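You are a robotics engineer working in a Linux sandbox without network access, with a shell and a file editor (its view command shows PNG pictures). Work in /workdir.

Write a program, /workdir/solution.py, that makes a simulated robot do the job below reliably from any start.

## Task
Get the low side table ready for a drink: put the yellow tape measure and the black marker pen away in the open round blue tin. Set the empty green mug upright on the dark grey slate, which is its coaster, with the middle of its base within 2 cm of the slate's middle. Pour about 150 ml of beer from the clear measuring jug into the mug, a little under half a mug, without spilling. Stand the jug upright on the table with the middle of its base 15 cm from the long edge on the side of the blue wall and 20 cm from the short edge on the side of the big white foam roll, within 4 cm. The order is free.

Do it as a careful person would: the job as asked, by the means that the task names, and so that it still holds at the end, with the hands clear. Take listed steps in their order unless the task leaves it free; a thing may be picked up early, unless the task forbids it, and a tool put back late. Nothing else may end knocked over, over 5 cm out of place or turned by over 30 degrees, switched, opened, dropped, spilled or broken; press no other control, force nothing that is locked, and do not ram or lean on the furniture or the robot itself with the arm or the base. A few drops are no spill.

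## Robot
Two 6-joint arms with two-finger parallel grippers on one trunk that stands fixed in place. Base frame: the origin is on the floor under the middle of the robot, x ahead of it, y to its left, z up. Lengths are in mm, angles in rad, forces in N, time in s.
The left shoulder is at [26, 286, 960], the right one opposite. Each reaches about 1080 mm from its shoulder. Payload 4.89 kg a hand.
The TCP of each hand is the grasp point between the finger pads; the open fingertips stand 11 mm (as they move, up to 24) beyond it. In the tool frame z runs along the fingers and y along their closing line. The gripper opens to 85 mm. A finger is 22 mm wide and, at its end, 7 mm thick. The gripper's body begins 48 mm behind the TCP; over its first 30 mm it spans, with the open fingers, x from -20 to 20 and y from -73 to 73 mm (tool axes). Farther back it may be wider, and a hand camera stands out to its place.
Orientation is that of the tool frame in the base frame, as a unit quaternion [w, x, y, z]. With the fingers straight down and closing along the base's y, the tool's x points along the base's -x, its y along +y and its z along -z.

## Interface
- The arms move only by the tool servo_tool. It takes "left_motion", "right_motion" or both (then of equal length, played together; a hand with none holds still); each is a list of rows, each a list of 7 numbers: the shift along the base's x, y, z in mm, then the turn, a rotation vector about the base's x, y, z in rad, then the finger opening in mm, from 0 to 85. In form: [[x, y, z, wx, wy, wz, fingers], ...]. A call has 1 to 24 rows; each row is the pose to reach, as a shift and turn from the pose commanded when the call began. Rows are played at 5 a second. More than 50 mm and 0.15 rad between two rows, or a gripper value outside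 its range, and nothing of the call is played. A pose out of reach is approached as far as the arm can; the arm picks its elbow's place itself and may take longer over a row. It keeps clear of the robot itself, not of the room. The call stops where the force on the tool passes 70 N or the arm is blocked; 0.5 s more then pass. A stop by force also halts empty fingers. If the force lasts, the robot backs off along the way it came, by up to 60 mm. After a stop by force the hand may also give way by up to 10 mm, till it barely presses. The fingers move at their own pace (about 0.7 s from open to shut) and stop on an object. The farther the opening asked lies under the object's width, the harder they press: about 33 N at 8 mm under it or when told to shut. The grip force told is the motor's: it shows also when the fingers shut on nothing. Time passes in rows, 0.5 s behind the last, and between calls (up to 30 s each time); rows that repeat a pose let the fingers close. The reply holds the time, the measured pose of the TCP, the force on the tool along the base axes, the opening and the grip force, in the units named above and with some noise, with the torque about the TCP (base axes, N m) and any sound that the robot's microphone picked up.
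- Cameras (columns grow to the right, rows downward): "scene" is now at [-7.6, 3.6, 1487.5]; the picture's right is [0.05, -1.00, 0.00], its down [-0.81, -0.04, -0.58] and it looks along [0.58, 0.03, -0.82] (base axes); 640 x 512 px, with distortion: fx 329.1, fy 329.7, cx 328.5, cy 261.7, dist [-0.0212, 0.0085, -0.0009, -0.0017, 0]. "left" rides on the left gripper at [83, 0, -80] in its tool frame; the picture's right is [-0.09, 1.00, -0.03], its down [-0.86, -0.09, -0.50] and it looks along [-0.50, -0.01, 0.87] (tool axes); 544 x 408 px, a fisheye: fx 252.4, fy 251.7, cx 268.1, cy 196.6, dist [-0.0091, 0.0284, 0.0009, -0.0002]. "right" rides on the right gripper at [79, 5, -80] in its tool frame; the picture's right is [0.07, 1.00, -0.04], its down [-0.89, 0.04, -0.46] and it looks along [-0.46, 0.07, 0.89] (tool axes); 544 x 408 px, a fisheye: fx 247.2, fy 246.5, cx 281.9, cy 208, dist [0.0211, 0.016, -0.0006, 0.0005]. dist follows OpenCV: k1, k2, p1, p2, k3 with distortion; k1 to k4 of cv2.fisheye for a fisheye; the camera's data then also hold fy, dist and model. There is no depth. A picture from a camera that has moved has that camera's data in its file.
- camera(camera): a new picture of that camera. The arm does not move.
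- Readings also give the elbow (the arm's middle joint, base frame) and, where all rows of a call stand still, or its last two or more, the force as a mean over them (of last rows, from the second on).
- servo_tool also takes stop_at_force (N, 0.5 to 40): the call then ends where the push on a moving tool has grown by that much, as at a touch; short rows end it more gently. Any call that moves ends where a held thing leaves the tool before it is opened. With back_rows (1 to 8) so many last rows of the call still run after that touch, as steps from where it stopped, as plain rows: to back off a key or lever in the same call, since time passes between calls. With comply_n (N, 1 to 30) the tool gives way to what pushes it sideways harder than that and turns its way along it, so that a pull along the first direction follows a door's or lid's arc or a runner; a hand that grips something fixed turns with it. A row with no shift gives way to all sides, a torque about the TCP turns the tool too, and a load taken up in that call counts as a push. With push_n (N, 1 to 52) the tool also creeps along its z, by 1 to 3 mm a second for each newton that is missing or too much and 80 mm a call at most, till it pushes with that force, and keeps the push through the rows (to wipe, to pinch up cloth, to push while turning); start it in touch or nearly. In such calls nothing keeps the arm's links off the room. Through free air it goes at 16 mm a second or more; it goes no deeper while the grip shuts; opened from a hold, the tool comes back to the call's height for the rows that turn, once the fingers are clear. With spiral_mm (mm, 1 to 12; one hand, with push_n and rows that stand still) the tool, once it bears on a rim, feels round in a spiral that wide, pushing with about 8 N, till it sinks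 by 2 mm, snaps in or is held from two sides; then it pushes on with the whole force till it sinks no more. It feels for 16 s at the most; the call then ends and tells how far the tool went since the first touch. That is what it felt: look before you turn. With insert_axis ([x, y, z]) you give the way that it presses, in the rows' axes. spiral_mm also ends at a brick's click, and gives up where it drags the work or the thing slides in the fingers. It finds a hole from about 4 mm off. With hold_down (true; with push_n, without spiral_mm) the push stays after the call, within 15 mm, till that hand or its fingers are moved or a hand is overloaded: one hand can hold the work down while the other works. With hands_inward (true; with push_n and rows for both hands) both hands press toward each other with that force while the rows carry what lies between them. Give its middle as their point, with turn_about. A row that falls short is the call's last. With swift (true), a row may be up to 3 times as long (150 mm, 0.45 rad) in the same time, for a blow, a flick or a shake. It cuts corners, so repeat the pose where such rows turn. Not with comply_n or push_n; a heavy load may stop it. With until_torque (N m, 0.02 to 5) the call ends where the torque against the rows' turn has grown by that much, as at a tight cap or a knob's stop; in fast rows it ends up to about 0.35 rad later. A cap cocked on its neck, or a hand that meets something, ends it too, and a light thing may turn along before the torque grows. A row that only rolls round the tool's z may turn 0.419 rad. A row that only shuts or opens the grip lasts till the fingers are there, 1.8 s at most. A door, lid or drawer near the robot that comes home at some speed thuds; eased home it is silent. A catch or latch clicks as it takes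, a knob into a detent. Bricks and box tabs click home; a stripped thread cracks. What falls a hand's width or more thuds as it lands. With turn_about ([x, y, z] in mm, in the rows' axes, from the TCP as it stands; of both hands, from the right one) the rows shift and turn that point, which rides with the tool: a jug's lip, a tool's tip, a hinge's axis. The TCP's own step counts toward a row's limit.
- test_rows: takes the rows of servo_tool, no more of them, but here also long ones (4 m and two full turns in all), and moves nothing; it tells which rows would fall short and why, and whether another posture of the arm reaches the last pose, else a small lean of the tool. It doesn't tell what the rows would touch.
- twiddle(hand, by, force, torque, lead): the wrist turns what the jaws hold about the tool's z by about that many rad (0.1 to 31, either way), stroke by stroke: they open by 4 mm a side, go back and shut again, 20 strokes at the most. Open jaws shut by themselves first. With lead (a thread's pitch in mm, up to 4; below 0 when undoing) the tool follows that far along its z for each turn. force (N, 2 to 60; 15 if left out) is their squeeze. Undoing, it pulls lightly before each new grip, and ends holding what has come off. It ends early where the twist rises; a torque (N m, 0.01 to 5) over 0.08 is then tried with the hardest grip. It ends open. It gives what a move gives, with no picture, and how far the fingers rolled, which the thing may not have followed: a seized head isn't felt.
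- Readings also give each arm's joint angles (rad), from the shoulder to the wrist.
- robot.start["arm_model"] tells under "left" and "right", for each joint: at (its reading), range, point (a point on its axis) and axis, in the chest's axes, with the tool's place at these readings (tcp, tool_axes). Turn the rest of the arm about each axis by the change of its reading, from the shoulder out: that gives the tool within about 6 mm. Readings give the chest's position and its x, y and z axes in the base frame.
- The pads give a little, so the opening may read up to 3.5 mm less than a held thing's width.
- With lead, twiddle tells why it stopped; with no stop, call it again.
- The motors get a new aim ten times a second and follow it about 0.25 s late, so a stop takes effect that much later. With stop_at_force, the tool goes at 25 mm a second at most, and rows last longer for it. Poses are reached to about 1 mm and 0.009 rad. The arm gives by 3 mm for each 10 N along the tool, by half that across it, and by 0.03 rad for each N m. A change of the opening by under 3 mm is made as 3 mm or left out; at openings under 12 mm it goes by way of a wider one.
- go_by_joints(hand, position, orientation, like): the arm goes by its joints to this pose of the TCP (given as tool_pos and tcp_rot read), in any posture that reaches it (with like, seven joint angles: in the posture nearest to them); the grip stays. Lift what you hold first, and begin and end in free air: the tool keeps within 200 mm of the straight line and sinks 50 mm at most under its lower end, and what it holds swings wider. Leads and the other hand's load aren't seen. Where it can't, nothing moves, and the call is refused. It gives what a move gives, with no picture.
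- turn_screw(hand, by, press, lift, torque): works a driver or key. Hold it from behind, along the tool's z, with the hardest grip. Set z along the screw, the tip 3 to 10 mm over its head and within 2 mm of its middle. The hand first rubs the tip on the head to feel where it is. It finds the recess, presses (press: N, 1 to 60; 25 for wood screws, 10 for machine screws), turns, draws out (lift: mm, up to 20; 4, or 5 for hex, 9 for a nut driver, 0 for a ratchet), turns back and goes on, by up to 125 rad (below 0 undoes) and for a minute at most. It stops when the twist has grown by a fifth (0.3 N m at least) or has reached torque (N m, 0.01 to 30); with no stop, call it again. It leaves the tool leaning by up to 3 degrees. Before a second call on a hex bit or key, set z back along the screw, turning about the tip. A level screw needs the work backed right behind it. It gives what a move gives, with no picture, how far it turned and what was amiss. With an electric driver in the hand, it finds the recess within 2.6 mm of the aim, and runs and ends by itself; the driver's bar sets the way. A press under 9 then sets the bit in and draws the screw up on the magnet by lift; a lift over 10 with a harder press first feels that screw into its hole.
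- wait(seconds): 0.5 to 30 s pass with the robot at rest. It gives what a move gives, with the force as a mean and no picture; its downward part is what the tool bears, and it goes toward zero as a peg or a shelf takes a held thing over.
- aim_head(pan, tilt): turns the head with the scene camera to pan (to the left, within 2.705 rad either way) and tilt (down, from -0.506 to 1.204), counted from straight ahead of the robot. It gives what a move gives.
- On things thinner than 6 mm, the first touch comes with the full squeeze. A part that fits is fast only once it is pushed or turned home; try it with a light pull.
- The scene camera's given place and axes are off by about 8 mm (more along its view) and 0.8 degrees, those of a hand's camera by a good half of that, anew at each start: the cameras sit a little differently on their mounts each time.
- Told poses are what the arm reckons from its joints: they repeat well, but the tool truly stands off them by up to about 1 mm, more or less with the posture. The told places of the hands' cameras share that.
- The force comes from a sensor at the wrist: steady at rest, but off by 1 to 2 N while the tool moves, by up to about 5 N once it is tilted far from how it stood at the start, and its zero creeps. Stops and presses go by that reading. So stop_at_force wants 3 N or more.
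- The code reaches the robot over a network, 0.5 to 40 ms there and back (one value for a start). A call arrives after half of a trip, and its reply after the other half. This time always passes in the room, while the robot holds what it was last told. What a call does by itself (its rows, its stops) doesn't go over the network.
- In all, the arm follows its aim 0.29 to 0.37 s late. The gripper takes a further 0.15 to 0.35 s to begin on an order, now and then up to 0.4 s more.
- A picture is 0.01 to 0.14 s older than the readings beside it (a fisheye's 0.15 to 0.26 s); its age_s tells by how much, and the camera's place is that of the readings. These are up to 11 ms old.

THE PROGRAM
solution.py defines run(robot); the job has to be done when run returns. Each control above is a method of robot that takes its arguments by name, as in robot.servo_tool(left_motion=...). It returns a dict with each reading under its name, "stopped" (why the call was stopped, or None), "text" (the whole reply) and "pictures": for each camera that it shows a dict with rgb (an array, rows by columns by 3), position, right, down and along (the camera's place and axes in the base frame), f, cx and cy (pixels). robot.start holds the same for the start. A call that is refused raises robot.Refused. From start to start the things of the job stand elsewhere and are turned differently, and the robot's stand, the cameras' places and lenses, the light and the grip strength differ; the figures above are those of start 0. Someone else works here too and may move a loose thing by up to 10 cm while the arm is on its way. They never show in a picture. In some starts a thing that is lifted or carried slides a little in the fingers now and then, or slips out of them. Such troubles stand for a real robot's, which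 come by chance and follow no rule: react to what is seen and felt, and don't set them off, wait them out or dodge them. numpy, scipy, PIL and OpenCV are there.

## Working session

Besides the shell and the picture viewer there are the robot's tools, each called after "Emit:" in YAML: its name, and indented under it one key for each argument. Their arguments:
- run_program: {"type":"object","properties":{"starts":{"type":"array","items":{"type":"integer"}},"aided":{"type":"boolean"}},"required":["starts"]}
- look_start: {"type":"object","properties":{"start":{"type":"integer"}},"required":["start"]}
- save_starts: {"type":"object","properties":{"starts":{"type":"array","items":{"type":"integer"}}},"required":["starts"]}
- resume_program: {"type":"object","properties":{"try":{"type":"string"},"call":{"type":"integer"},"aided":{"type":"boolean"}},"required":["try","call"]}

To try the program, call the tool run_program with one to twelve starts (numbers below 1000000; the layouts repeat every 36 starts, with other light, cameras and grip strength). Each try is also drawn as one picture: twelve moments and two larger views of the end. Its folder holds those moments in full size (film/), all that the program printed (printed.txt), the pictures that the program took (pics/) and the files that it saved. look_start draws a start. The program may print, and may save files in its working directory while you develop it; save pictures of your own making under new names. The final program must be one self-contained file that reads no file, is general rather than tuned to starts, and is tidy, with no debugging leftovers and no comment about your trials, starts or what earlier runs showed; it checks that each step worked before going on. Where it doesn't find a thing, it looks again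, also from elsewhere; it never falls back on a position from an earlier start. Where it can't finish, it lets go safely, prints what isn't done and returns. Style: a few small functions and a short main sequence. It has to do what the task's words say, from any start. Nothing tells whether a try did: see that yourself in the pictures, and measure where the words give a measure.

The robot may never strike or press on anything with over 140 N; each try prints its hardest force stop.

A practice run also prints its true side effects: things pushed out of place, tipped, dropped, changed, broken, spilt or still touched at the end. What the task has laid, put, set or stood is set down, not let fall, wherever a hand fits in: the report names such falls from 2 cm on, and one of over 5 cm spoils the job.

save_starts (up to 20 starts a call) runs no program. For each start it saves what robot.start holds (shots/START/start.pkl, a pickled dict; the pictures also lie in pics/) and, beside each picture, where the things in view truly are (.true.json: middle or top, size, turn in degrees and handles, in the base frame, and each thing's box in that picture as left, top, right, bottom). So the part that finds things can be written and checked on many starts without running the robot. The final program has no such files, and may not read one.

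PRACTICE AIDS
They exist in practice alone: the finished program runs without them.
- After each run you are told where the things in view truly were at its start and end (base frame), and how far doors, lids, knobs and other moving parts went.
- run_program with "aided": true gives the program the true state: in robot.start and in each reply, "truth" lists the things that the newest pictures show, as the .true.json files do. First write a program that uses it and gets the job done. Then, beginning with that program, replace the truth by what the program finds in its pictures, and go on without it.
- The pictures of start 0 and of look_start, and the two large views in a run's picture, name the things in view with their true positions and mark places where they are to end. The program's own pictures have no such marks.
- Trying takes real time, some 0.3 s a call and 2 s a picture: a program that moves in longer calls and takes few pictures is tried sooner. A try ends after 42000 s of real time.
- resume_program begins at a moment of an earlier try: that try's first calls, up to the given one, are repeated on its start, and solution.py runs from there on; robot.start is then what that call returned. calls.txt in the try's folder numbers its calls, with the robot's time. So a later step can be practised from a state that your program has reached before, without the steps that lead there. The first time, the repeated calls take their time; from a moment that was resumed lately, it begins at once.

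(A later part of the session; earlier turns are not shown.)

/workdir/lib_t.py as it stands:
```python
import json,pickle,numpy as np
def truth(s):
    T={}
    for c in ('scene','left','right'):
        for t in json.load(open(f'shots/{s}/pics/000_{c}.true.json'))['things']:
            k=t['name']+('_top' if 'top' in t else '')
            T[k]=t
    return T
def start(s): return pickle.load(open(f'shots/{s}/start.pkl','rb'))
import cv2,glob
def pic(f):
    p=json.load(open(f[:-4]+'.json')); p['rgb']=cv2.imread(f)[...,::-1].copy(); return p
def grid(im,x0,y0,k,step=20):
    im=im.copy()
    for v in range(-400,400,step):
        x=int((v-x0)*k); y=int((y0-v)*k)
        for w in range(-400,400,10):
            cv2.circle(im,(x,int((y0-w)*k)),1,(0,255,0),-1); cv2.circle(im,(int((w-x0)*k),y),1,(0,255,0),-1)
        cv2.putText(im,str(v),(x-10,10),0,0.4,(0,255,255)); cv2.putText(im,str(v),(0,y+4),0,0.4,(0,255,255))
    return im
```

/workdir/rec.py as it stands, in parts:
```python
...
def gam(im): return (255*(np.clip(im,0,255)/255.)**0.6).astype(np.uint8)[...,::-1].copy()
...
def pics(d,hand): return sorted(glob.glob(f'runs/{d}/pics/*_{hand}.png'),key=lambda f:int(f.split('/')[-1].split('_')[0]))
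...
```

Emit:
run_program:
  starts: [2160,2161,2163,2164,2165,2166,2169,2170,2171,2174,2175,2177]

```text
start 2160: the program ran to its end; ended at 669 s after 410 calls; force stops 0; side effects: none; picture: runs/038_start2160/film.png
truly, at the start (base frame, mm): tape measure middle [578.0, 86.0, 478.0], turned 1.0 degrees; biscuit tin middle [834.0, 12.0, 483.0], turned -5.0 degrees; marker pen middle [575.0, -243.0, 449.0], turned -5.0 degrees; mug middle [580.0, -371.0, 488.0], turned -5.0 degrees; slate top [557.0, -26.0, 450.0], turned 174.0 degrees; measuring jug middle [801.0, -246.0, 513.0], turned 83.0 degrees; low side table top [759.0, -52.0, 441.0], turned -5.0 degrees; tape measure lock middle [533.0, 85.0, 481.0], slid to 0.1 (shut 0.0, open 8.0); slate middle [557.0, -26.0, 445.0], turned 174.0 degrees; torch button middle [581.0, 243.0, 478.0], slid to -0.0 (shut 0.0, open 2.0); plastic strip coil middle [712.0, 188.0, 480.0], turned -51.0 degrees; orange torch middle [582.0, 236.0, 460.0], turned 95.0 degrees; packing foam roll middle [525.0, -697.0, 453.0], turned -5.0 degrees; marker cap middle [573.0, -292.0, 449.0], turned -5.0 degrees
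truly, at the end (base frame, mm): tape measure middle [858.0, -7.0, 482.0], turned 89.0 degrees; biscuit tin middle [834.0, 12.0, 483.0], turned -5.0 degrees; marker pen middle [819.0, 16.0, 453.0], turned -3.0 degrees; mug middle [541.0, -26.0, 497.0], turned -178.0 degrees; measuring jug middle [874.0, -204.0, 513.0], turned 85.0 degrees; low side table top [759.0, -52.0, 441.0], turned -5.0 degrees
truly, parts that move: tape measure lock slides from 0 (shut) to 8 (open) mm: 0.1 at the start, 0.1 to 0.1 on the way, 0.1 at the end; torch button slides from 0 (shut) to 2 (open) mm: -0 at the start, -0 to -0 on the way, -0 at the end; dark cabinet left door turns from 0 (shut) to 100 (open) degrees: 0 at the start, 0 to 0 on the way, 0 at the end; measuring tape slides from 0 (shut) to 204 (open) mm: -0 at the start, -0 to -0 on the way, -0 at the end; tool case lid turns from 0 (shut) to 105 (open) degrees: -0 at the start, -0 to -0 on the way, -0 at the end; kitchen spray trigger turns from 0 (shut) to 19 (open) degrees: -0 at the start, -0 to -0 on the way, -0 at the end; receiver carton flap turns from 0 (shut) to 150 (open) degrees: 16.5 at the start, 16.5 to 16.5 on the way, 16.5 at the end
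about 156 ml of beer are poured
done: pour beer
done: stand jug aside
done: set mug on slate
done: put pen away
done: put tape away

start 2161: the program ran to its end; ended at 650 s after 403 calls; force stops 0; side effects: none; picture: runs/038_start2161/film.png
truly, at the start (base frame, mm): tape measure middle [443.0, 233.0, 469.0], turned 92.0 degrees; biscuit tin middle [748.0, 72.0, 474.0], turned -7.0 degrees; marker pen middle [529.0, -171.0, 440.0], turned -2.0 degrees; mug middle [508.0, -290.0, 479.0], turned -2.0 degrees; slate top [516.0, 46.0, 441.0], turned -64.0 degrees; measuring jug middle [741.0, -173.0, 504.0], turned -2.0 degrees; low side table top [704.0, 28.0, 432.0], turned -2.0 degrees; plastic strip coil middle [634.0, 214.0, 474.0], turned 28.0 degrees; torch button middle [509.0, 312.0, 469.0], slid to -0.0 (shut 0.0, open 2.0); tape measure lock middle [445.0, 188.0, 472.0], slid to 0.1 (shut 0.0, open 8.0); slate middle [516.0, 46.0, 436.0], turned -64.0 degrees; orange torch middle [512.0, 306.0, 452.0], turned 118.0 degrees; marker cap middle [529.0, -219.0, 441.0], turned -2.0 degrees; measuring tape middle [443.0, 219.0, 438.0], slid to -0.0 (shut 0.0, open 204.0); lid middle [864.0, 292.0, 449.0], turned -2.0 degrees; packing foam roll middle [499.0, -626.0, 426.0], turned -2.0 degrees
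truly, at the end (base frame, mm): tape measure middle [728.0, 76.0, 473.0], turned 91.0 degrees; biscuit tin middle [748.0, 72.0, 474.0], turned -7.0 degrees; marker pen middle [765.0, 75.0, 444.0], turned -1.0 degrees; mug middle [500.0, 47.0, 488.0], turned 178.0 degrees; slate top [516.0, 46.0, 441.0], turned -64.0 degrees; measuring jug middle [841.0, -136.0, 504.0], turned -3.0 degrees; low side table top [704.0, 28.0, 432.0], turned -2.0 degrees
truly, parts that move: torch button slides from 0 (shut) to 2 (open) mm: -0 at the start, -0 to -0 on the way, -0 at the end; tape measure lock slides from 0 (shut) to 8 (open) mm: 0.1 at the start, 0.1 to 0.1 on the way, 0.1 at the end; measuring tape slides from 0 (shut) to 204 (open) mm: -0 at the start, -0 to -0 on the way, -0 at the end; dark cabinet left door turns from 0 (shut) to 100 (open) degrees: 0 at the start, 0 to 0 on the way, 0 at the end; tool case lid turns from 0 (shut) to 105 (open) degrees: -0 at the start, -0 to -0 on the way, -0 at the end; kitchen spray trigger turns from 0 (shut) to 19 (open) degrees: -0 at the start, -0 to -0 on the way, -0 at the end
about 156 ml of beer are poured
done: pour beer
done: stand jug aside
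done: set mug on slate
done: put pen away
done: put tape away

start 2163: the program ran to its end; ended at 655 s after 405 calls; force stops 0; side effects: none; picture: runs/038_start2163/film.png
truly, at the start (base frame, mm): tape measure middle [574.0, 185.0, 485.0], turned -21.0 degrees; biscuit tin middle [822.0, 176.0, 490.0], turned 2.0 degrees; marker pen middle [593.0, -107.0, 456.0], turned 2.0 degrees; mug middle [611.0, -235.0, 495.0], turned 2.0 degrees; slate top [563.0, 62.0, 457.0], turned -20.0 degrees; measuring jug middle [801.0, -141.0, 520.0], turned -87.0 degrees; low side table top [754.0, 104.0, 448.0], turned 2.0 degrees; tape measure lock middle [533.0, 201.0, 488.0], slid to 0.1 (shut 0.0, open 8.0); marker cap middle [597.0, -155.0, 457.0], turned 2.0 degrees; plastic strip coil middle [647.0, 370.0, 485.0], turned 17.0 degrees; slate middle [563.0, 62.0, 452.0], turned -20.0 degrees; torch button middle [498.0, 367.0, 485.0], slid to -0.0 (shut 0.0, open 2.0); orange torch middle [499.0, 360.0, 468.0], turned 91.0 degrees; packing foam roll middle [596.0, -563.0, 435.0], turned 2.0 degrees
truly, at the end (base frame, mm): tape measure middle [800.0, 170.0, 489.0], turned -81.0 degrees; biscuit tin middle [822.0, 176.0, 490.0], turned 2.0 degrees; marker pen middle [838.0, 183.0, 460.0], turned 7.0 degrees; mug middle [547.0, 61.0, 504.0], turned -178.0 degrees; slate top [563.0, 62.0, 457.0], turned -20.0 degrees; measuring jug middle [887.0, -68.0, 520.0], turned -89.0 degrees; low side table top [754.0, 104.0, 448.0], turned 2.0 degrees
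truly, parts that move: tape measure lock slides from 0 (shut) to 8 (open) mm: 0.1 at the start, 0.1 to 0.1 on the way, 0.1 at the end; torch button slides from 0 (shut) to 2 (open) mm: -0 at the start, -0 to -0 on the way, -0 at the end; dark cabinet left door turns from 0 (shut) to 100 (open) degrees: 0 at the start, 0 to 0 on the way, 0 at the end; dark cabinet right door turns from 0 (shut) to 100 (open) degrees: 0 at the start, 0 to 0 on the way, 0 at the end; measuring tape slides from 0 (shut) to 204 (open) mm: -0 at the start, -0 to -0 on the way, -0 at the end; tool case lid turns from 0 (shut) to 105 (open) degrees: -0 at the start, -0 to -0 on the way, -0 at the end; kitchen spray trigger turns from 0 (shut) to 19 (open) degrees: -0 at the start, -0 to -0 on the way, -0 at the end
about 155 ml of beer are poured
done: pour beer
done: stand jug aside
done: set mug on slate
done: put pen away
done: put tape away

start 2164: the program ran to its end; ended at 640 s after 405 calls; force stops 0; side effects: none; picture: runs/038_start2164/film.png
truly, at the start (base frame, mm): tape measure middle [494.0, 125.0, 484.0], turned 13.0 degrees; biscuit tin middle [810.0, 78.0, 490.0], turned -6.0 degrees; marker pen middle [547.0, -174.0, 455.0], turned -5.0 degrees; mug middle [608.0, -306.0, 495.0], turned -6.0 degrees; slate top [552.0, 14.0, 456.0], turned -159.0 degrees; measuring jug middle [791.0, -272.0, 520.0], turned -93.0 degrees; low side table top [733.0, 15.0, 447.0], turned -6.0 degrees; tape measure lock middle [450.0, 115.0, 487.0], slid to 0.1 (shut 0.0, open 8.0); slate middle [552.0, 14.0, 452.0], turned -159.0 degrees; packing foam roll middle [492.0, -627.0, 462.0], turned -6.0 degrees; plastic strip coil middle [706.0, 271.0, 489.0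], turned -18.0 degrees; torch button middle [597.0, 324.0, 485.0], slid to -0.0 (shut 0.0, open 2.0); spray head middle [714.0, -705.0, 399.0], turned -170.0 degrees; bottle cap middle [645.0, -744.0, 507.0], turned 18.0 degrees; orange torch middle [597.0, 317.0, 467.0], turned 93.0 degrees
truly, at the end (base frame, mm): tape measure middle [790.0, 70.0, 488.0], turned -78.0 degrees; biscuit tin middle [810.0, 78.0, 490.0], turned -6.0 degrees; marker pen middle [827.0, 87.0, 459.0], turned 9.0 degrees; mug middle [532.0, 14.0, 504.0], turned 176.0 degrees; slate top [552.0, 14.0, 456.0], turned -159.0 degrees; measuring jug middle [843.0, -174.0, 520.0], turned -95.0 degrees; low side table top [733.0, 15.0, 447.0], turned -6.0 degrees
truly, parts that move: tape measure lock slides from 0 (shut) to 8 (open) mm: 0.1 at the start, 0.1 to 0.1 on the way, 0.1 at the end; torch button slides from 0 (shut) to 2 (open) mm: -0 at the start, -0 to -0 on the way, -0 at the end; dark cabinet left door turns from 0 (shut) to 100 (open) degrees: 0 at the start, 0 to 0 on the way, 0 at the end; dark cabinet right door turns from 0 (shut) to 100 (open) degrees: 0 at the start, 0 to 0 on the way, 0 at the end; measuring tape slides from 0 (shut) to 204 (open) mm: -0 at the start, -0 to -0 on the way, -0 at the end; tool case lid turns from 0 (shut) to 105 (open) degrees: -0 at the start, -0 to -0 on the way, -0 at the end; kitchen spray trigger turns from 0 (shut) to 19 (open) degrees: -0 at the start, -0 to -0 on the way, -0 at the end
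about 155 ml of beer are poured
done: pour beer
done: stand jug aside
done: set mug on slate
done: put pen away
done: put tape away

start 2165: the program ran to its end; ended at 642 s after 402 calls; force stops 0; side effects: none; picture: runs/038_start2165/film.png
truly, at the start (base frame, mm): tape measure middle [616.0, 127.0, 484.0], turned -75.0 degrees; biscuit tin middle [813.0, 85.0, 489.0], turned 0.0 degrees; marker pen middle [578.0, -193.0, 455.0], turned 1.0 degrees; mug middle [650.0, -317.0, 494.0], turned 0.0 degrees; slate top [578.0, -3.0, 456.0], turned -6.0 degrees; measuring jug middle [789.0, -185.0, 519.0], turned 0.0 degrees; low side table top [743.0, 14.0, 447.0], turned 0.0 degrees; tape measure lock middle [605.0, 170.0, 487.0], slid to 0.1 (shut 0.0, open 8.0); plastic strip coil middle [635.0, 299.0, 484.0], turned -10.0 degrees; marker cap middle [580.0, -242.0, 456.0], turned 1.0 degrees; dark cabinet left door middle [766.0, 555.0, 834.0], turned to 0.0 degrees (shut 0.0, open 100.0); torch button middle [490.0, 297.0, 484.0], slid to -0.0 (shut 0.0, open 2.0); packing foam roll middle [570.0, -649.0, 461.0], turned 0.0 degrees; lid middle [891.0, 286.0, 464.0], turned 0.0 degrees; slate middle [578.0, -3.0, 451.0], turned -6.0 degrees; orange torch middle [489.0, 291.0, 467.0], turned 80.0 degrees
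truly, at the end (base frame, mm): tape measure middle [792.0, 77.0, 488.0], turned -75.0 degrees; biscuit tin middle [813.0, 85.0, 489.0], turned 0.0 degrees; marker pen middle [828.0, 94.0, 459.0], turned 13.0 degrees; mug middle [563.0, -5.0, 503.0], turned -174.0 degrees; measuring jug middle [887.0, -142.0, 519.0], turned -2.0 degrees; low side table top [743.0, 14.0, 447.0], turned 0.0 degrees
truly, parts that move: tape measure lock slides from 0 (shut) to 8 (open) mm: 0.1 at the start, 0.1 to 0.1 on the way, 0.1 at the end; dark cabinet left door turns from 0 (shut) to 100 (open) degrees: 0 at the start, 0 to 0 on the way, 0 at the end; torch button slides from 0 (shut) to 2 (open) mm: -0 at the start, -0 to -0 on the way, -0 at the end; dark cabinet right door turns from 0 (shut) to 100 (open) degrees: 0 at the start, 0 to 0 on the way, 0 at the end; measuring tape slides from 0 (shut) to 204 (open) mm: -0 at the start, -0 to -0 on the way, -0 at the end; tool case lid turns from 0 (shut) to 105 (open) degrees: -0 at the start, -0 to -0 on the way, -0 at the end; kitchen spray trigger turns from 0 (shut) to 19 (open) degrees: -0 at the start, -0 to -0 on the way, -0 at the end
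about 148 ml of beer are poured
done: pour beer
done: stand jug aside
done: set mug on slate
done: put pen away
done: put tape away

start 2166: the program ran to its end; ended at 800 s after 486 calls; force stops 0; side effects: none; picture: runs/038_start2166/film.png
truly, at the start (base frame, mm): tape measure middle [532.0, 206.0, 486.0], turned -93.0 degrees; biscuit tin middle [825.0, 161.0, 491.0], turned 3.0 degrees; marker pen middle [600.0, -125.0, 457.0], turned 3.0 degrees; mug middle [777.0, -223.0, 496.0], turned 3.0 degrees; slate top [545.0, 32.0, 458.0], turned -89.0 degrees; measuring jug middle [746.0, -41.0, 521.0], turned 6.0 degrees; low side table top [758.0, 88.0, 449.0], turned 3.0 degrees; plastic strip coil middle [697.0, 333.0, 486.0], turned 17.0 degrees; packing foam roll middle [609.0, -581.0, 437.0], turned 3.0 degrees; lid middle [896.0, 364.0, 466.0], turned 3.0 degrees; tape measure lock middle [534.0, 250.0, 489.0], slid to 0.1 (shut 0.0, open 8.0); dark cabinet left door middle [762.0, 629.0, 836.0], turned to 0.0 degrees (shut 0.0, open 100.0); torch button middle [560.0, 367.0, 486.0], slid to -0.0 (shut 0.0, open 2.0); spray head middle [839.0, -627.0, 401.0], turned -162.0 degrees; bottle cap middle [777.0, -675.0, 509.0], turned 27.0 degrees; marker cap middle [605.0, -173.0, 458.0], turned 3.0 degrees
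truly, at the end (base frame, mm): tape measure middle [808.0, 150.0, 490.0], turned -62.0 degrees; biscuit tin middle [825.0, 161.0, 491.0], turned 3.0 degrees; marker pen middle [840.0, 175.0, 461.0], turned 25.0 degrees; mug middle [528.0, 31.0, 505.0], turned -179.0 degrees; measuring jug middle [909.0, -77.0, 521.0], turned -52.0 degrees; low side table top [758.0, 88.0, 449.0], turned 3.0 degrees
truly, parts that move: tape measure lock slides from 0 (shut) to 8 (open) mm: 0.1 at the start, 0.1 to 0.3 on the way, 0.3 at the end; dark cabinet left door turns from 0 (shut) to 100 (open) degrees: 0 at the start, 0 to 0 on the way, 0 at the end; torch button slides from 0 (shut) to 2 (open) mm: -0 at the start, -0 to -0 on the way, -0 at the end; dark cabinet right door turns from 0 (shut) to 100 (open) degrees: 0 at the start, 0 to 0 on the way, 0 at the end; measuring tape slides from 0 (shut) to 204 (open) mm: -0 at the start, -0 to -0 on the way, -0 at the end; tool case lid turns from 0 (shut) to 105 (open) degrees: -0 at the start, -0 to -0 on the way, -0 at the end; kitchen spray trigger turns from 0 (shut) to 19 (open) degrees: -0 at the start, -0 to -0 on the way, -0 at the end
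put tape away: the tape measure has left the fingers
put tape away: the tape measure has slipped in the fingers
about 151 ml of beer are poured
done: pour beer
done: stand jug aside
done: set mug on slate
done: put pen away
done: put tape away

start 2169: the program ran to its end; ended at 659 s after 407 calls; force stops 0; side effects: none; picture: runs/038_start2169/film.png
truly, at the start (base frame, mm): tape measure middle [533.0, 111.0, 483.0], turned -52.0 degrees; biscuit tin middle [782.0, 24.0, 488.0], turned -7.0 degrees; marker pen middle [515.0, -223.0, 454.0], turned -7.0 degrees; mug middle [551.0, -347.0, 493.0], turned -7.0 degrees; slate top [534.0, -43.0, 455.0], turned -7.0 degrees; measuring jug middle [743.0, -278.0, 518.0], turned -160.0 degrees; low side table top [704.0, -37.0, 446.0], turned -7.0 degrees; marker cap middle [512.0, -271.0, 454.0], turned -6.0 degrees; packing foam roll middle [451.0, -675.0, 430.0], turned -7.0 degrees; plastic strip coil middle [696.0, 242.0, 487.0], turned -53.0 degrees; tape measure lock middle [506.0, 146.0, 486.0], slid to 0.1 (shut 0.0, open 8.0); dark cabinet left door middle [793.0, 497.0, 832.0], turned to 0.0 degrees (shut 0.0, open 100.0)
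truly, at the end (base frame, mm): tape measure middle [762.0, 17.0, 487.0], turned -82.0 degrees; biscuit tin middle [782.0, 24.0, 488.0], turned -7.0 degrees; mug middle [517.0, -41.0, 502.0], turned 176.0 degrees; slate top [534.0, -43.0, 455.0], turned -7.0 degrees; measuring jug middle [799.0, -215.0, 518.0], turned -161.0 degrees; low side table top [704.0, -37.0, 446.0], turned -7.0 degrees
truly, parts that move: tape measure lock slides from 0 (shut) to 8 (open) mm: 0.1 at the start, 0.1 to 0.1 on the way, 0.1 at the end; dark cabinet left door turns from 0 (shut) to 100 (open) degrees: 0 at the start, 0 to 0 on the way, 0 at the end; torch button slides from 0 (shut) to 2 (open) mm: -0 at the start, -0 to -0 on the way, -0 at the end; dark cabinet right door turns from 0 (shut) to 100 (open) degrees: 0 at the start, 0 to 0 on the way, 0 at the end; measuring tape slides from 0 (shut) to 204 (open) mm: -0 at the start, -0 to -0 on the way, -0 at the end; tool case lid turns from 0 (shut) to 105 (open) degrees: -0 at the start, -0 to -0 on the way, -0 at the end; kitchen spray trigger turns from 0 (shut) to 19 (open) degrees: -0 at the start, -0 to -0 on the way, -0 at the end
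about 157 ml of beer are poured
done: pour beer
done: stand jug aside
done: set mug on slate
done: put pen away
done: put tape away

start 2170: the program ran to its end; ended at 713 s after 441 calls; force stops 0; side effects: none; picture: runs/038_start2170/film.png
truly, at the start (base frame, mm): tape measure middle [647.0, 267.0, 469.0], turned -95.0 degrees; biscuit tin middle [851.0, 242.0, 475.0], turned 5.0 degrees; marker pen middle [639.0, -54.0, 440.0], turned 5.0 degrees; mug middle [824.0, -155.0, 480.0], turned 5.0 degrees; slate top [624.0, 114.0, 441.0], turned 173.0 degrees; measuring jug middle [849.0, -29.0, 505.0], turned 5.0 degrees; low side table top [787.0, 166.0, 432.0], turned 5.0 degrees; tape measure lock middle [652.0, 311.0, 472.0], slid to 0.1 (shut 0.0, open 8.0); plastic strip coil middle [694.0, 413.0, 471.0], turned -3.0 degrees; dark cabinet left door middle [766.0, 707.0, 819.0], turned to 0.0 degrees (shut 0.0, open 100.0); torch button middle [543.0, 455.0, 470.0], slid to -0.0 (shut 0.0, open 2.0); orange torch middle [543.0, 449.0, 452.0], turned 86.0 degrees; marker cap middle [645.0, -102.0, 441.0], turned 5.0 degrees
truly, at the end (base frame, mm): tape measure middle [833.0, 230.0, 473.0], turned -65.0 degrees; biscuit tin middle [851.0, 242.0, 475.0], turned 5.0 degrees; marker pen middle [864.0, 255.0, 444.0], turned 23.0 degrees; mug middle [607.0, 110.0, 489.0], turned -177.0 degrees; measuring jug middle [925.0, 2.0, 505.0], turned -110.0 degrees; low side table top [787.0, 166.0, 432.0], turned 5.0 degrees
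truly, parts that move: tape measure lock slides from 0 (shut) to 8 (open) mm: 0.1 at the start, 0.1 to 0.1 on the way, 0.1 at the end; dark cabinet left door turns from 0 (shut) to 100 (open) degrees: 0 at the start, 0 to 0 on the way, 0 at the end; torch button slides from 0 (shut) to 2 (open) mm: -0 at the start, -0 to -0 on the way, -0 at the end; dark cabinet right door turns from 0 (shut) to 100 (open) degrees: 0 at the start, 0 to 0 on the way, 0 at the end; measuring tape slides from 0 (shut) to 204 (open) mm: -0 at the start, -0 to -0 on the way, -0 at the end; tool case lid turns from 0 (shut) to 105 (open) degrees: -0 at the start, -0 to -0 on the way, -0 at the end; kitchen spray trigger turns from 0 (shut) to 19 (open) degrees: -0 at the start, -0 to -0 on the way, -0 at the end
about 140 ml of beer are poured
done: pour beer
done: stand jug aside
done: set mug on slate
done: put pen away
done: put tape away

start 2171: the program ran to its end; ended at 653 s after 402 calls; force stops 0; side effects: none; picture: runs/038_start2171/film.png
truly, at the start (base frame, mm): tape measure middle [484.0, 170.0, 483.0], turned -52.0 degrees; biscuit tin middle [809.0, 128.0, 488.0], turned 0.0 degrees; marker pen middle [573.0, -150.0, 454.0], turned 0.0 degrees; mug middle [797.0, -261.0, 493.0], turned 0.0 degrees; slate top [569.0, 23.0, 455.0], turned 176.0 degrees; measuring jug middle [785.0, -142.0, 518.0], turned 0.0 degrees; low side table top [739.0, 58.0, 446.0], turned 0.0 degrees; marker cap middle [576.0, -198.0, 455.0], turned 1.0 degrees; plastic strip coil middle [664.0, 334.0, 486.0], turned 32.0 degrees; dark cabinet left door middle [762.0, 599.0, 833.0], turned to 0.0 degrees (shut 0.0, open 100.0); torch button middle [533.0,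 301.0, 483.0], slid to -0.0 (shut 0.0, open 2.0); lid middle [887.0, 329.0, 463.0], turned 0.0 degrees; orange torch middle [536.0, 295.0, 466.0], turned 116.0 degrees; tape measure lock middle [457.0, 204.0, 486.0], slid to 0.1 (shut 0.0, open 8.0); slate middle [569.0, 23.0, 450.0], turned 176.0 degrees; packing foam roll middle [565.0, -606.0, 444.0], turned 0.0 degrees
truly, at the end (base frame, mm): tape measure middle [788.0, 124.0, 487.0], turned -82.0 degrees; biscuit tin middle [809.0, 128.0, 488.0], turned 0.0 degrees; marker pen middle [825.0, 136.0, 458.0], turned 5.0 degrees; mug middle [551.0, 23.0, 502.0], turned -177.0 degrees; slate top [569.0, 23.0, 455.0], turned 176.0 degrees; measuring jug middle [881.0, -108.0, 518.0], turned -30.0 degrees; low side table top [739.0, 58.0, 446.0], turned 0.0 degrees
truly, parts that move: dark cabinet left door turns from 0 (shut) to 100 (open) degrees: 0 at the start, 0 to 0 on the way, 0 at the end; torch button slides from 0 (shut) to 2 (open) mm: -0 at the start, -0 to -0 on the way, -0 at the end; tape measure lock slides from 0 (shut) to 8 (open) mm: 0.1 at the start, 0.1 to 0.1 on the way, 0.1 at the end; dark cabinet right door turns from 0 (shut) to 100 (open) degrees: 0 at the start, 0 to 0 on the way, 0 at the end; measuring tape slides from 0 (shut) to 204 (open) mm: -0 at the start, -0 to -0 on the way, -0 at the end; tool case lid turns from 0 (shut) to 105 (open) degrees: -0 at the start, -0 to -0 on the way, -0 at the end; kitchen spray trigger turns from 0 (shut) to 19 (open) degrees: -0 at the start, -0 to -0 on the way, -0 at the end
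about 150 ml of beer are poured
done: pour beer
done: stand jug aside
done: set mug on slate
done: put pen away
done: put tape away

start 2174: the program ran to its end; ended at 649 s after 406 calls; force stops 0; side effects: none; picture: runs/038_start2174/film.png
truly, at the start (base frame, mm): tape measure middle [532.0, 79.0, 478.0], turned -176.0 degrees; biscuit tin middle [805.0, 55.0, 484.0], turned -3.0 degrees; marker pen middle [552.0, -207.0, 449.0], turned -3.0 degrees; mug middle [671.0, -320.0, 489.0], turned -3.0 degrees; slate top [571.0, -40.0, 450.0], turned -162.0 degrees; measuring jug middle [767.0, -171.0, 514.0], turned -7.0 degrees; low side table top [731.0, -11.0, 441.0], turned -3.0 degrees; plastic strip coil middle [649.0, 264.0, 483.0], turned -56.0 degrees; tape measure lock middle [577.0, 82.0, 481.0], slid to 0.1 (shut 0.0, open 8.0); torch button middle [544.0, 281.0, 479.0], slid to -0.0 (shut 0.0, open 2.0); marker cap middle [551.0, -255.0, 450.0], turned -3.0 degrees; orange torch middle [543.0, 274.0, 461.0], turned 84.0 degrees; slate middle [571.0, -40.0, 446.0], turned -162.0 degrees; dark cabinet left door middle [791.0, 527.0, 828.0], turned to 0.0 degrees (shut 0.0, open 100.0); packing foam roll middle [513.0, -661.0, 449.0], turned -3.0 degrees; lid middle [897.0, 249.0, 458.0], turned -3.0 degrees
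truly, at the end (base frame, mm): tape measure middle [785.0, 49.0, 482.0], turned -86.0 degrees; biscuit tin middle [805.0, 55.0, 484.0], turned -3.0 degrees; marker pen middle [823.0, 60.0, 453.0], turned 2.0 degrees; mug middle [555.0, -40.0, 498.0], turned -178.0 degrees; measuring jug middle [865.0, -179.0, 514.0], turned -8.0 degrees; low side table top [731.0, -11.0, 441.0], turned -3.0 degrees
truly, parts that move: tape measure lock slides from 0 (shut) to 8 (open) mm: 0.1 at the start, 0.1 to 0.1 on the way, 0.1 at the end; torch button slides from 0 (shut) to 2 (open) mm: -0 at the start, -0 to -0 on the way, -0 at the end; dark cabinet left door turns from 0 (shut) to 100 (open) degrees: 0 at the start, 0 to 0 on the way, 0 at the end; dark cabinet right door turns from 0 (shut) to 100 (open) degrees: 0 at the start, 0 to 0 on the way, 0 at the end; measuring tape slides from 0 (shut) to 204 (open) mm: -0 at the start, -0 to -0 on the way, -0 at the end; tool case lid turns from 0 (shut) to 105 (open) degrees: -0 at the start, -0 to -0 on the way, -0 at the end; kitchen spray trigger turns from 0 (shut) to 19 (open) degrees: -0 at the start, -0 to -0 on the way, -0 at the end
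about 147 ml of beer are poured
done: pour beer
done: stand jug aside
done: set mug on slate
done: put pen away
done: put tape away

start 2175: the program ran to its end; ended at 643 s after 407 calls; force stops 0; side effects: none; picture: runs/038_start2175/film.png
truly, at the start (base frame, mm): tape measure middle [593.0, 217.0, 478.0], turned 85.0 degrees; biscuit tin middle [827.0, 174.0, 484.0], turned 1.0 degrees; marker pen middle [597.0, -107.0, 449.0], turned 1.0 degrees; mug middle [790.0, -212.0, 489.0], turned 1.0 degrees; slate top [565.0, 57.0, 450.0], turned 150.0 degrees; measuring jug middle [786.0, -64.0, 514.0], turned -77.0 degrees; low side table top [759.0, 102.0, 441.0], turned 1.0 degrees; plastic strip coil middle [667.0, 385.0, 484.0], turned 36.0 degrees; tape measure lock middle [589.0, 173.0, 481.0], slid to 0.1 (shut 0.0, open 8.0); dark cabinet left door middle [773.0, 644.0, 828.0], turned to 0.0 degrees (shut 0.0, open 100.0); measuring tape middle [592.0, 204.0, 447.0], slid to -0.0 (shut 0.0, open 204.0); lid middle [902.0, 376.0, 458.0], turned 1.0 degrees; torch button middle [524.0, 383.0, 479.0], slid to -0.0 (shut 0.0, open 2.0); marker cap middle [600.0, -156.0, 450.0], turned 1.0 degrees; orange torch middle [521.0, 377.0, 461.0], turned 63.0 degrees; packing foam roll middle [596.0, -564.0, 449.0], turned 1.0 degrees
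truly, at the end (base frame, mm): tape measure middle [805.0, 170.0, 482.0], turned 114.0 degrees; biscuit tin middle [827.0, 174.0, 484.0], turned 1.0 degrees; marker pen middle [840.0, 186.0, 453.0], turned 21.0 degrees; mug middle [548.0, 54.0, 498.0], turned -167.0 degrees; measuring jug middle [894.0, -69.0, 514.0], turned -79.0 degrees; low side table top [759.0, 102.0, 441.0], turned 1.0 degrees
truly, parts that move: tape measure lock slides from 0 (shut) to 8 (open) mm: 0.1 at the start, 0.1 to 0.1 on the way, 0.1 at the end; dark cabinet left door turns from 0 (shut) to 100 (open) degrees: 0 at the start, 0 to 0 on the way, 0 at the end; measuring tape slides from 0 (shut) to 204 (open) mm: -0 at the start, -0 to -0 on the way, -0 at the end; torch button slides from 0 (shut) to 2 (open) mm: -0 at the start, -0 to -0 on the way, -0 at the end; dark cabinet right door turns from 0 (shut) to 100 (open) degrees: 0 at the start, 0 to 0 on the way, 0 at the end; tool case lid turns from 0 (shut) to 105 (open) degrees: -0 at the start, -0 to -0 on the way, -0 at the end; kitchen spray trigger turns from 0 (shut) to 19 (open) degrees: -0 at the start, -0 to -0 on the way, -0 at the end
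about 138 ml of beer are poured
done: pour beer
done: stand jug aside
done: set mug on slate
done: put pen away
done: put tape away

start 2177: the program ran to its end; ended at 671 s after 405 calls; force stops 0; side effects: none; picture: runs/038_start2177/film.png
truly, at the start (base frame, mm): tape measure middle [572.0, 149.0, 477.0], turned -57.0 degrees; biscuit tin middle [871.0, 57.0, 482.0], turned -4.0 degrees; marker pen middle [615.0, -202.0, 448.0], turned -4.0 degrees; mug middle [709.0, -326.0, 487.0], turned -4.0 degrees; slate top [637.0, 0.0, 449.0], turned 66.0 degrees; measuring jug middle [807.0, -207.0, 512.0], turned -13.0 degrees; low side table top [796.0, -8.0, 440.0], turned -4.0 degrees; dark cabinet left door middle [861.0, 530.0, 826.0], turned to 0.0 degrees (shut 0.0, open 100.0); marker cap middle [614.0, -250.0, 448.0], turned -4.0 degrees; packing foam roll middle [571.0, -656.0, 438.0], turned -4.0 degrees; plastic strip coil middle [748.0, 196.0, 476.0], turned 30.0 degrees; torch button middle [586.0, 302.0, 477.0], slid to -0.0 (shut 0.0, open 2.0); tape measure lock middle [548.0, 187.0, 480.0], slid to 0.1 (shut 0.0, open 8.0); orange torch middle [585.0, 296.0, 459.0], turned 85.0 degrees
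truly, at the end (base frame, mm): tape measure middle [908.0, 56.0, 481.0], turned 121.0 degrees; biscuit tin middle [871.0, 57.0, 482.0], turned -4.0 degrees; marker pen middle [856.0, 61.0, 452.0], turned -1.0 degrees; mug middle [621.0, 0.0, 496.0], turned 179.0 degrees; slate top [637.0, 0.0, 449.0], turned 66.0 degrees; measuring jug middle [924.0, -186.0, 512.0], turned -42.0 degrees; low side table top [796.0, -8.0, 440.0], turned -4.0 degrees
truly, parts that move: dark cabinet left door turns from 0 (shut) to 100 (open) degrees: 0 at the start, 0 to 0 on the way, 0 at the end; torch button slides from 0 (shut) to 2 (open) mm: -0 at the start, -0 to -0 on the way, -0 at the end; tape measure lock slides from 0 (shut) to 8 (open) mm: 0.1 at the start, 0.1 to 0.1 on the way, 0.1 at the end; tool case lid turns from 0 (shut) to 105 (open) degrees: -0 at the start, -0 to -0 on the way, -0 at the end; kitchen spray trigger turns from 0 (shut) to 19 (open) degrees: -0 at the start, -0 to -0 on the way, -0 at the end; measuring tape slides from 0 (shut) to 204 (open) mm: -0 at the start, -0 to -0 on the way, -0 at the end
about 155 ml of beer are poured
done: pour beer
done: stand jug aside
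done: set mug on slate
done: put pen away
done: put tape away
```

```bash
cd /workdir && cmp solution.py sol_037.py && cat > meas.py <<'E'
import numpy as np,sys
# start, tin, tape, pen, slate, mug x y yaw, jug x y yaw, table x y yaw
for l in sys.stdin:
    s,*v=map(float,l.split()); c=lambda i:complex(v[i],v[i+1]); e=lambda a:np.exp(1j*np.radians(a))
    mug=c(8)-19*e(v[10]); jug=c(11)-14.5*e(v[13]); goal=c(14)+e(v[16])*complex(131-2,-165+5)
    print('%d mug %.0f jug %.0f tape %.0f pen %.0f'%(s,abs(mug-c(6)),abs(jug-goal),abs(c(2)-c(0)),abs(c(4)-c(0))))
E
python3 meas.py <<'E'
2160 834 12 858 -7 819 16 557 -26 541 -26 -178 874 -204 85 759 -52 -5
2161 748 72 728 76 765 75 516 46 500 47 178 841 -136 -3 704 28 -2
2163 822 176 800 170 838 183 563 62 547 61 -178 887 -68 -89 754 104 2
2164 810 78 790 70 827 87 552 14 532 14 176 843 -174 -95 733 15 -6
2165 813 85 792 77 828 94 578 -3 563 -5 -174 887 -142 -2 743 14 0
2166 825 161 808 150 840 175 545 32 528 31 -179 909 -77 -52 758 88 3
2169 782 24 762 17 nan nan 534 -43 517 -41 176 799 -215 -161 704 -37 -7
2170 851 242 833 230 864 255 624 114 607 110 -177 925 2 -110 787 166 5
2171 809 128 788 124 825 136 569 23 551 23 -177 881 -108 -30 739 58 0
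2174 805 55 785 49 823 60 571 -40 555 -40 -178 865 -179 -8 731 -11 -3
2175 827 174 805 170 840 186 565 57 548 54 -167 894 -69 -79 759 102 1
2177 871 57 908 56 856 61 637 0 621 0 179 924 -186 -42 796 -8 -4
E
cat > t.py <<'E'
from rec import *
import sys
ims=[]
for p in sorted(glob.glob(f'runs/{sys.argv[1]}_*')):
    d=p.split('/')[1]; fs=sorted(pics(d,'left')+pics(d,'right'),key=num)
    im=cv2.resize(gam(cv2.imread(fs[-2])[...,::-1].astype(float)),None,fx=.8,fy=.8); cv2.putText(im,d[9:],(5,25),0,.8,(0,255,255),2); ims.append(im)
cv2.imwrite('m.png',np.vstack([np.hstack(ims[i:i+4]) for i in (0,4,8)]))
E
cp t.py ends.py; OMP_NUM_THREADS=1 python3 ends.py 038
```

```text
2160 mug 3 jug 4 tape 31 pen 16
2161 mug 3 jug 1 tape 20 pen 17
2163 mug 3 jug 3 tape 23 pen 17
2164 mug 2 jug 2 tape 22 pen 19
2165 mug 4 jug 5 tape 22 pen 17
2166 mug 2 jug 5 tape 20 pen 21
2169 mug 2 jug 1 tape 21 pen nan
2170 mug 4 jug 2 tape 22 pen 18
2171 mug 1 jug 1 tape 21 pen 18
2174 mug 3 jug 1 tape 21 pen 19
2175 mug 2 jug 1 tape 22 pen 18
2177 mug 3 jug 0 tape 37 pen 16
```

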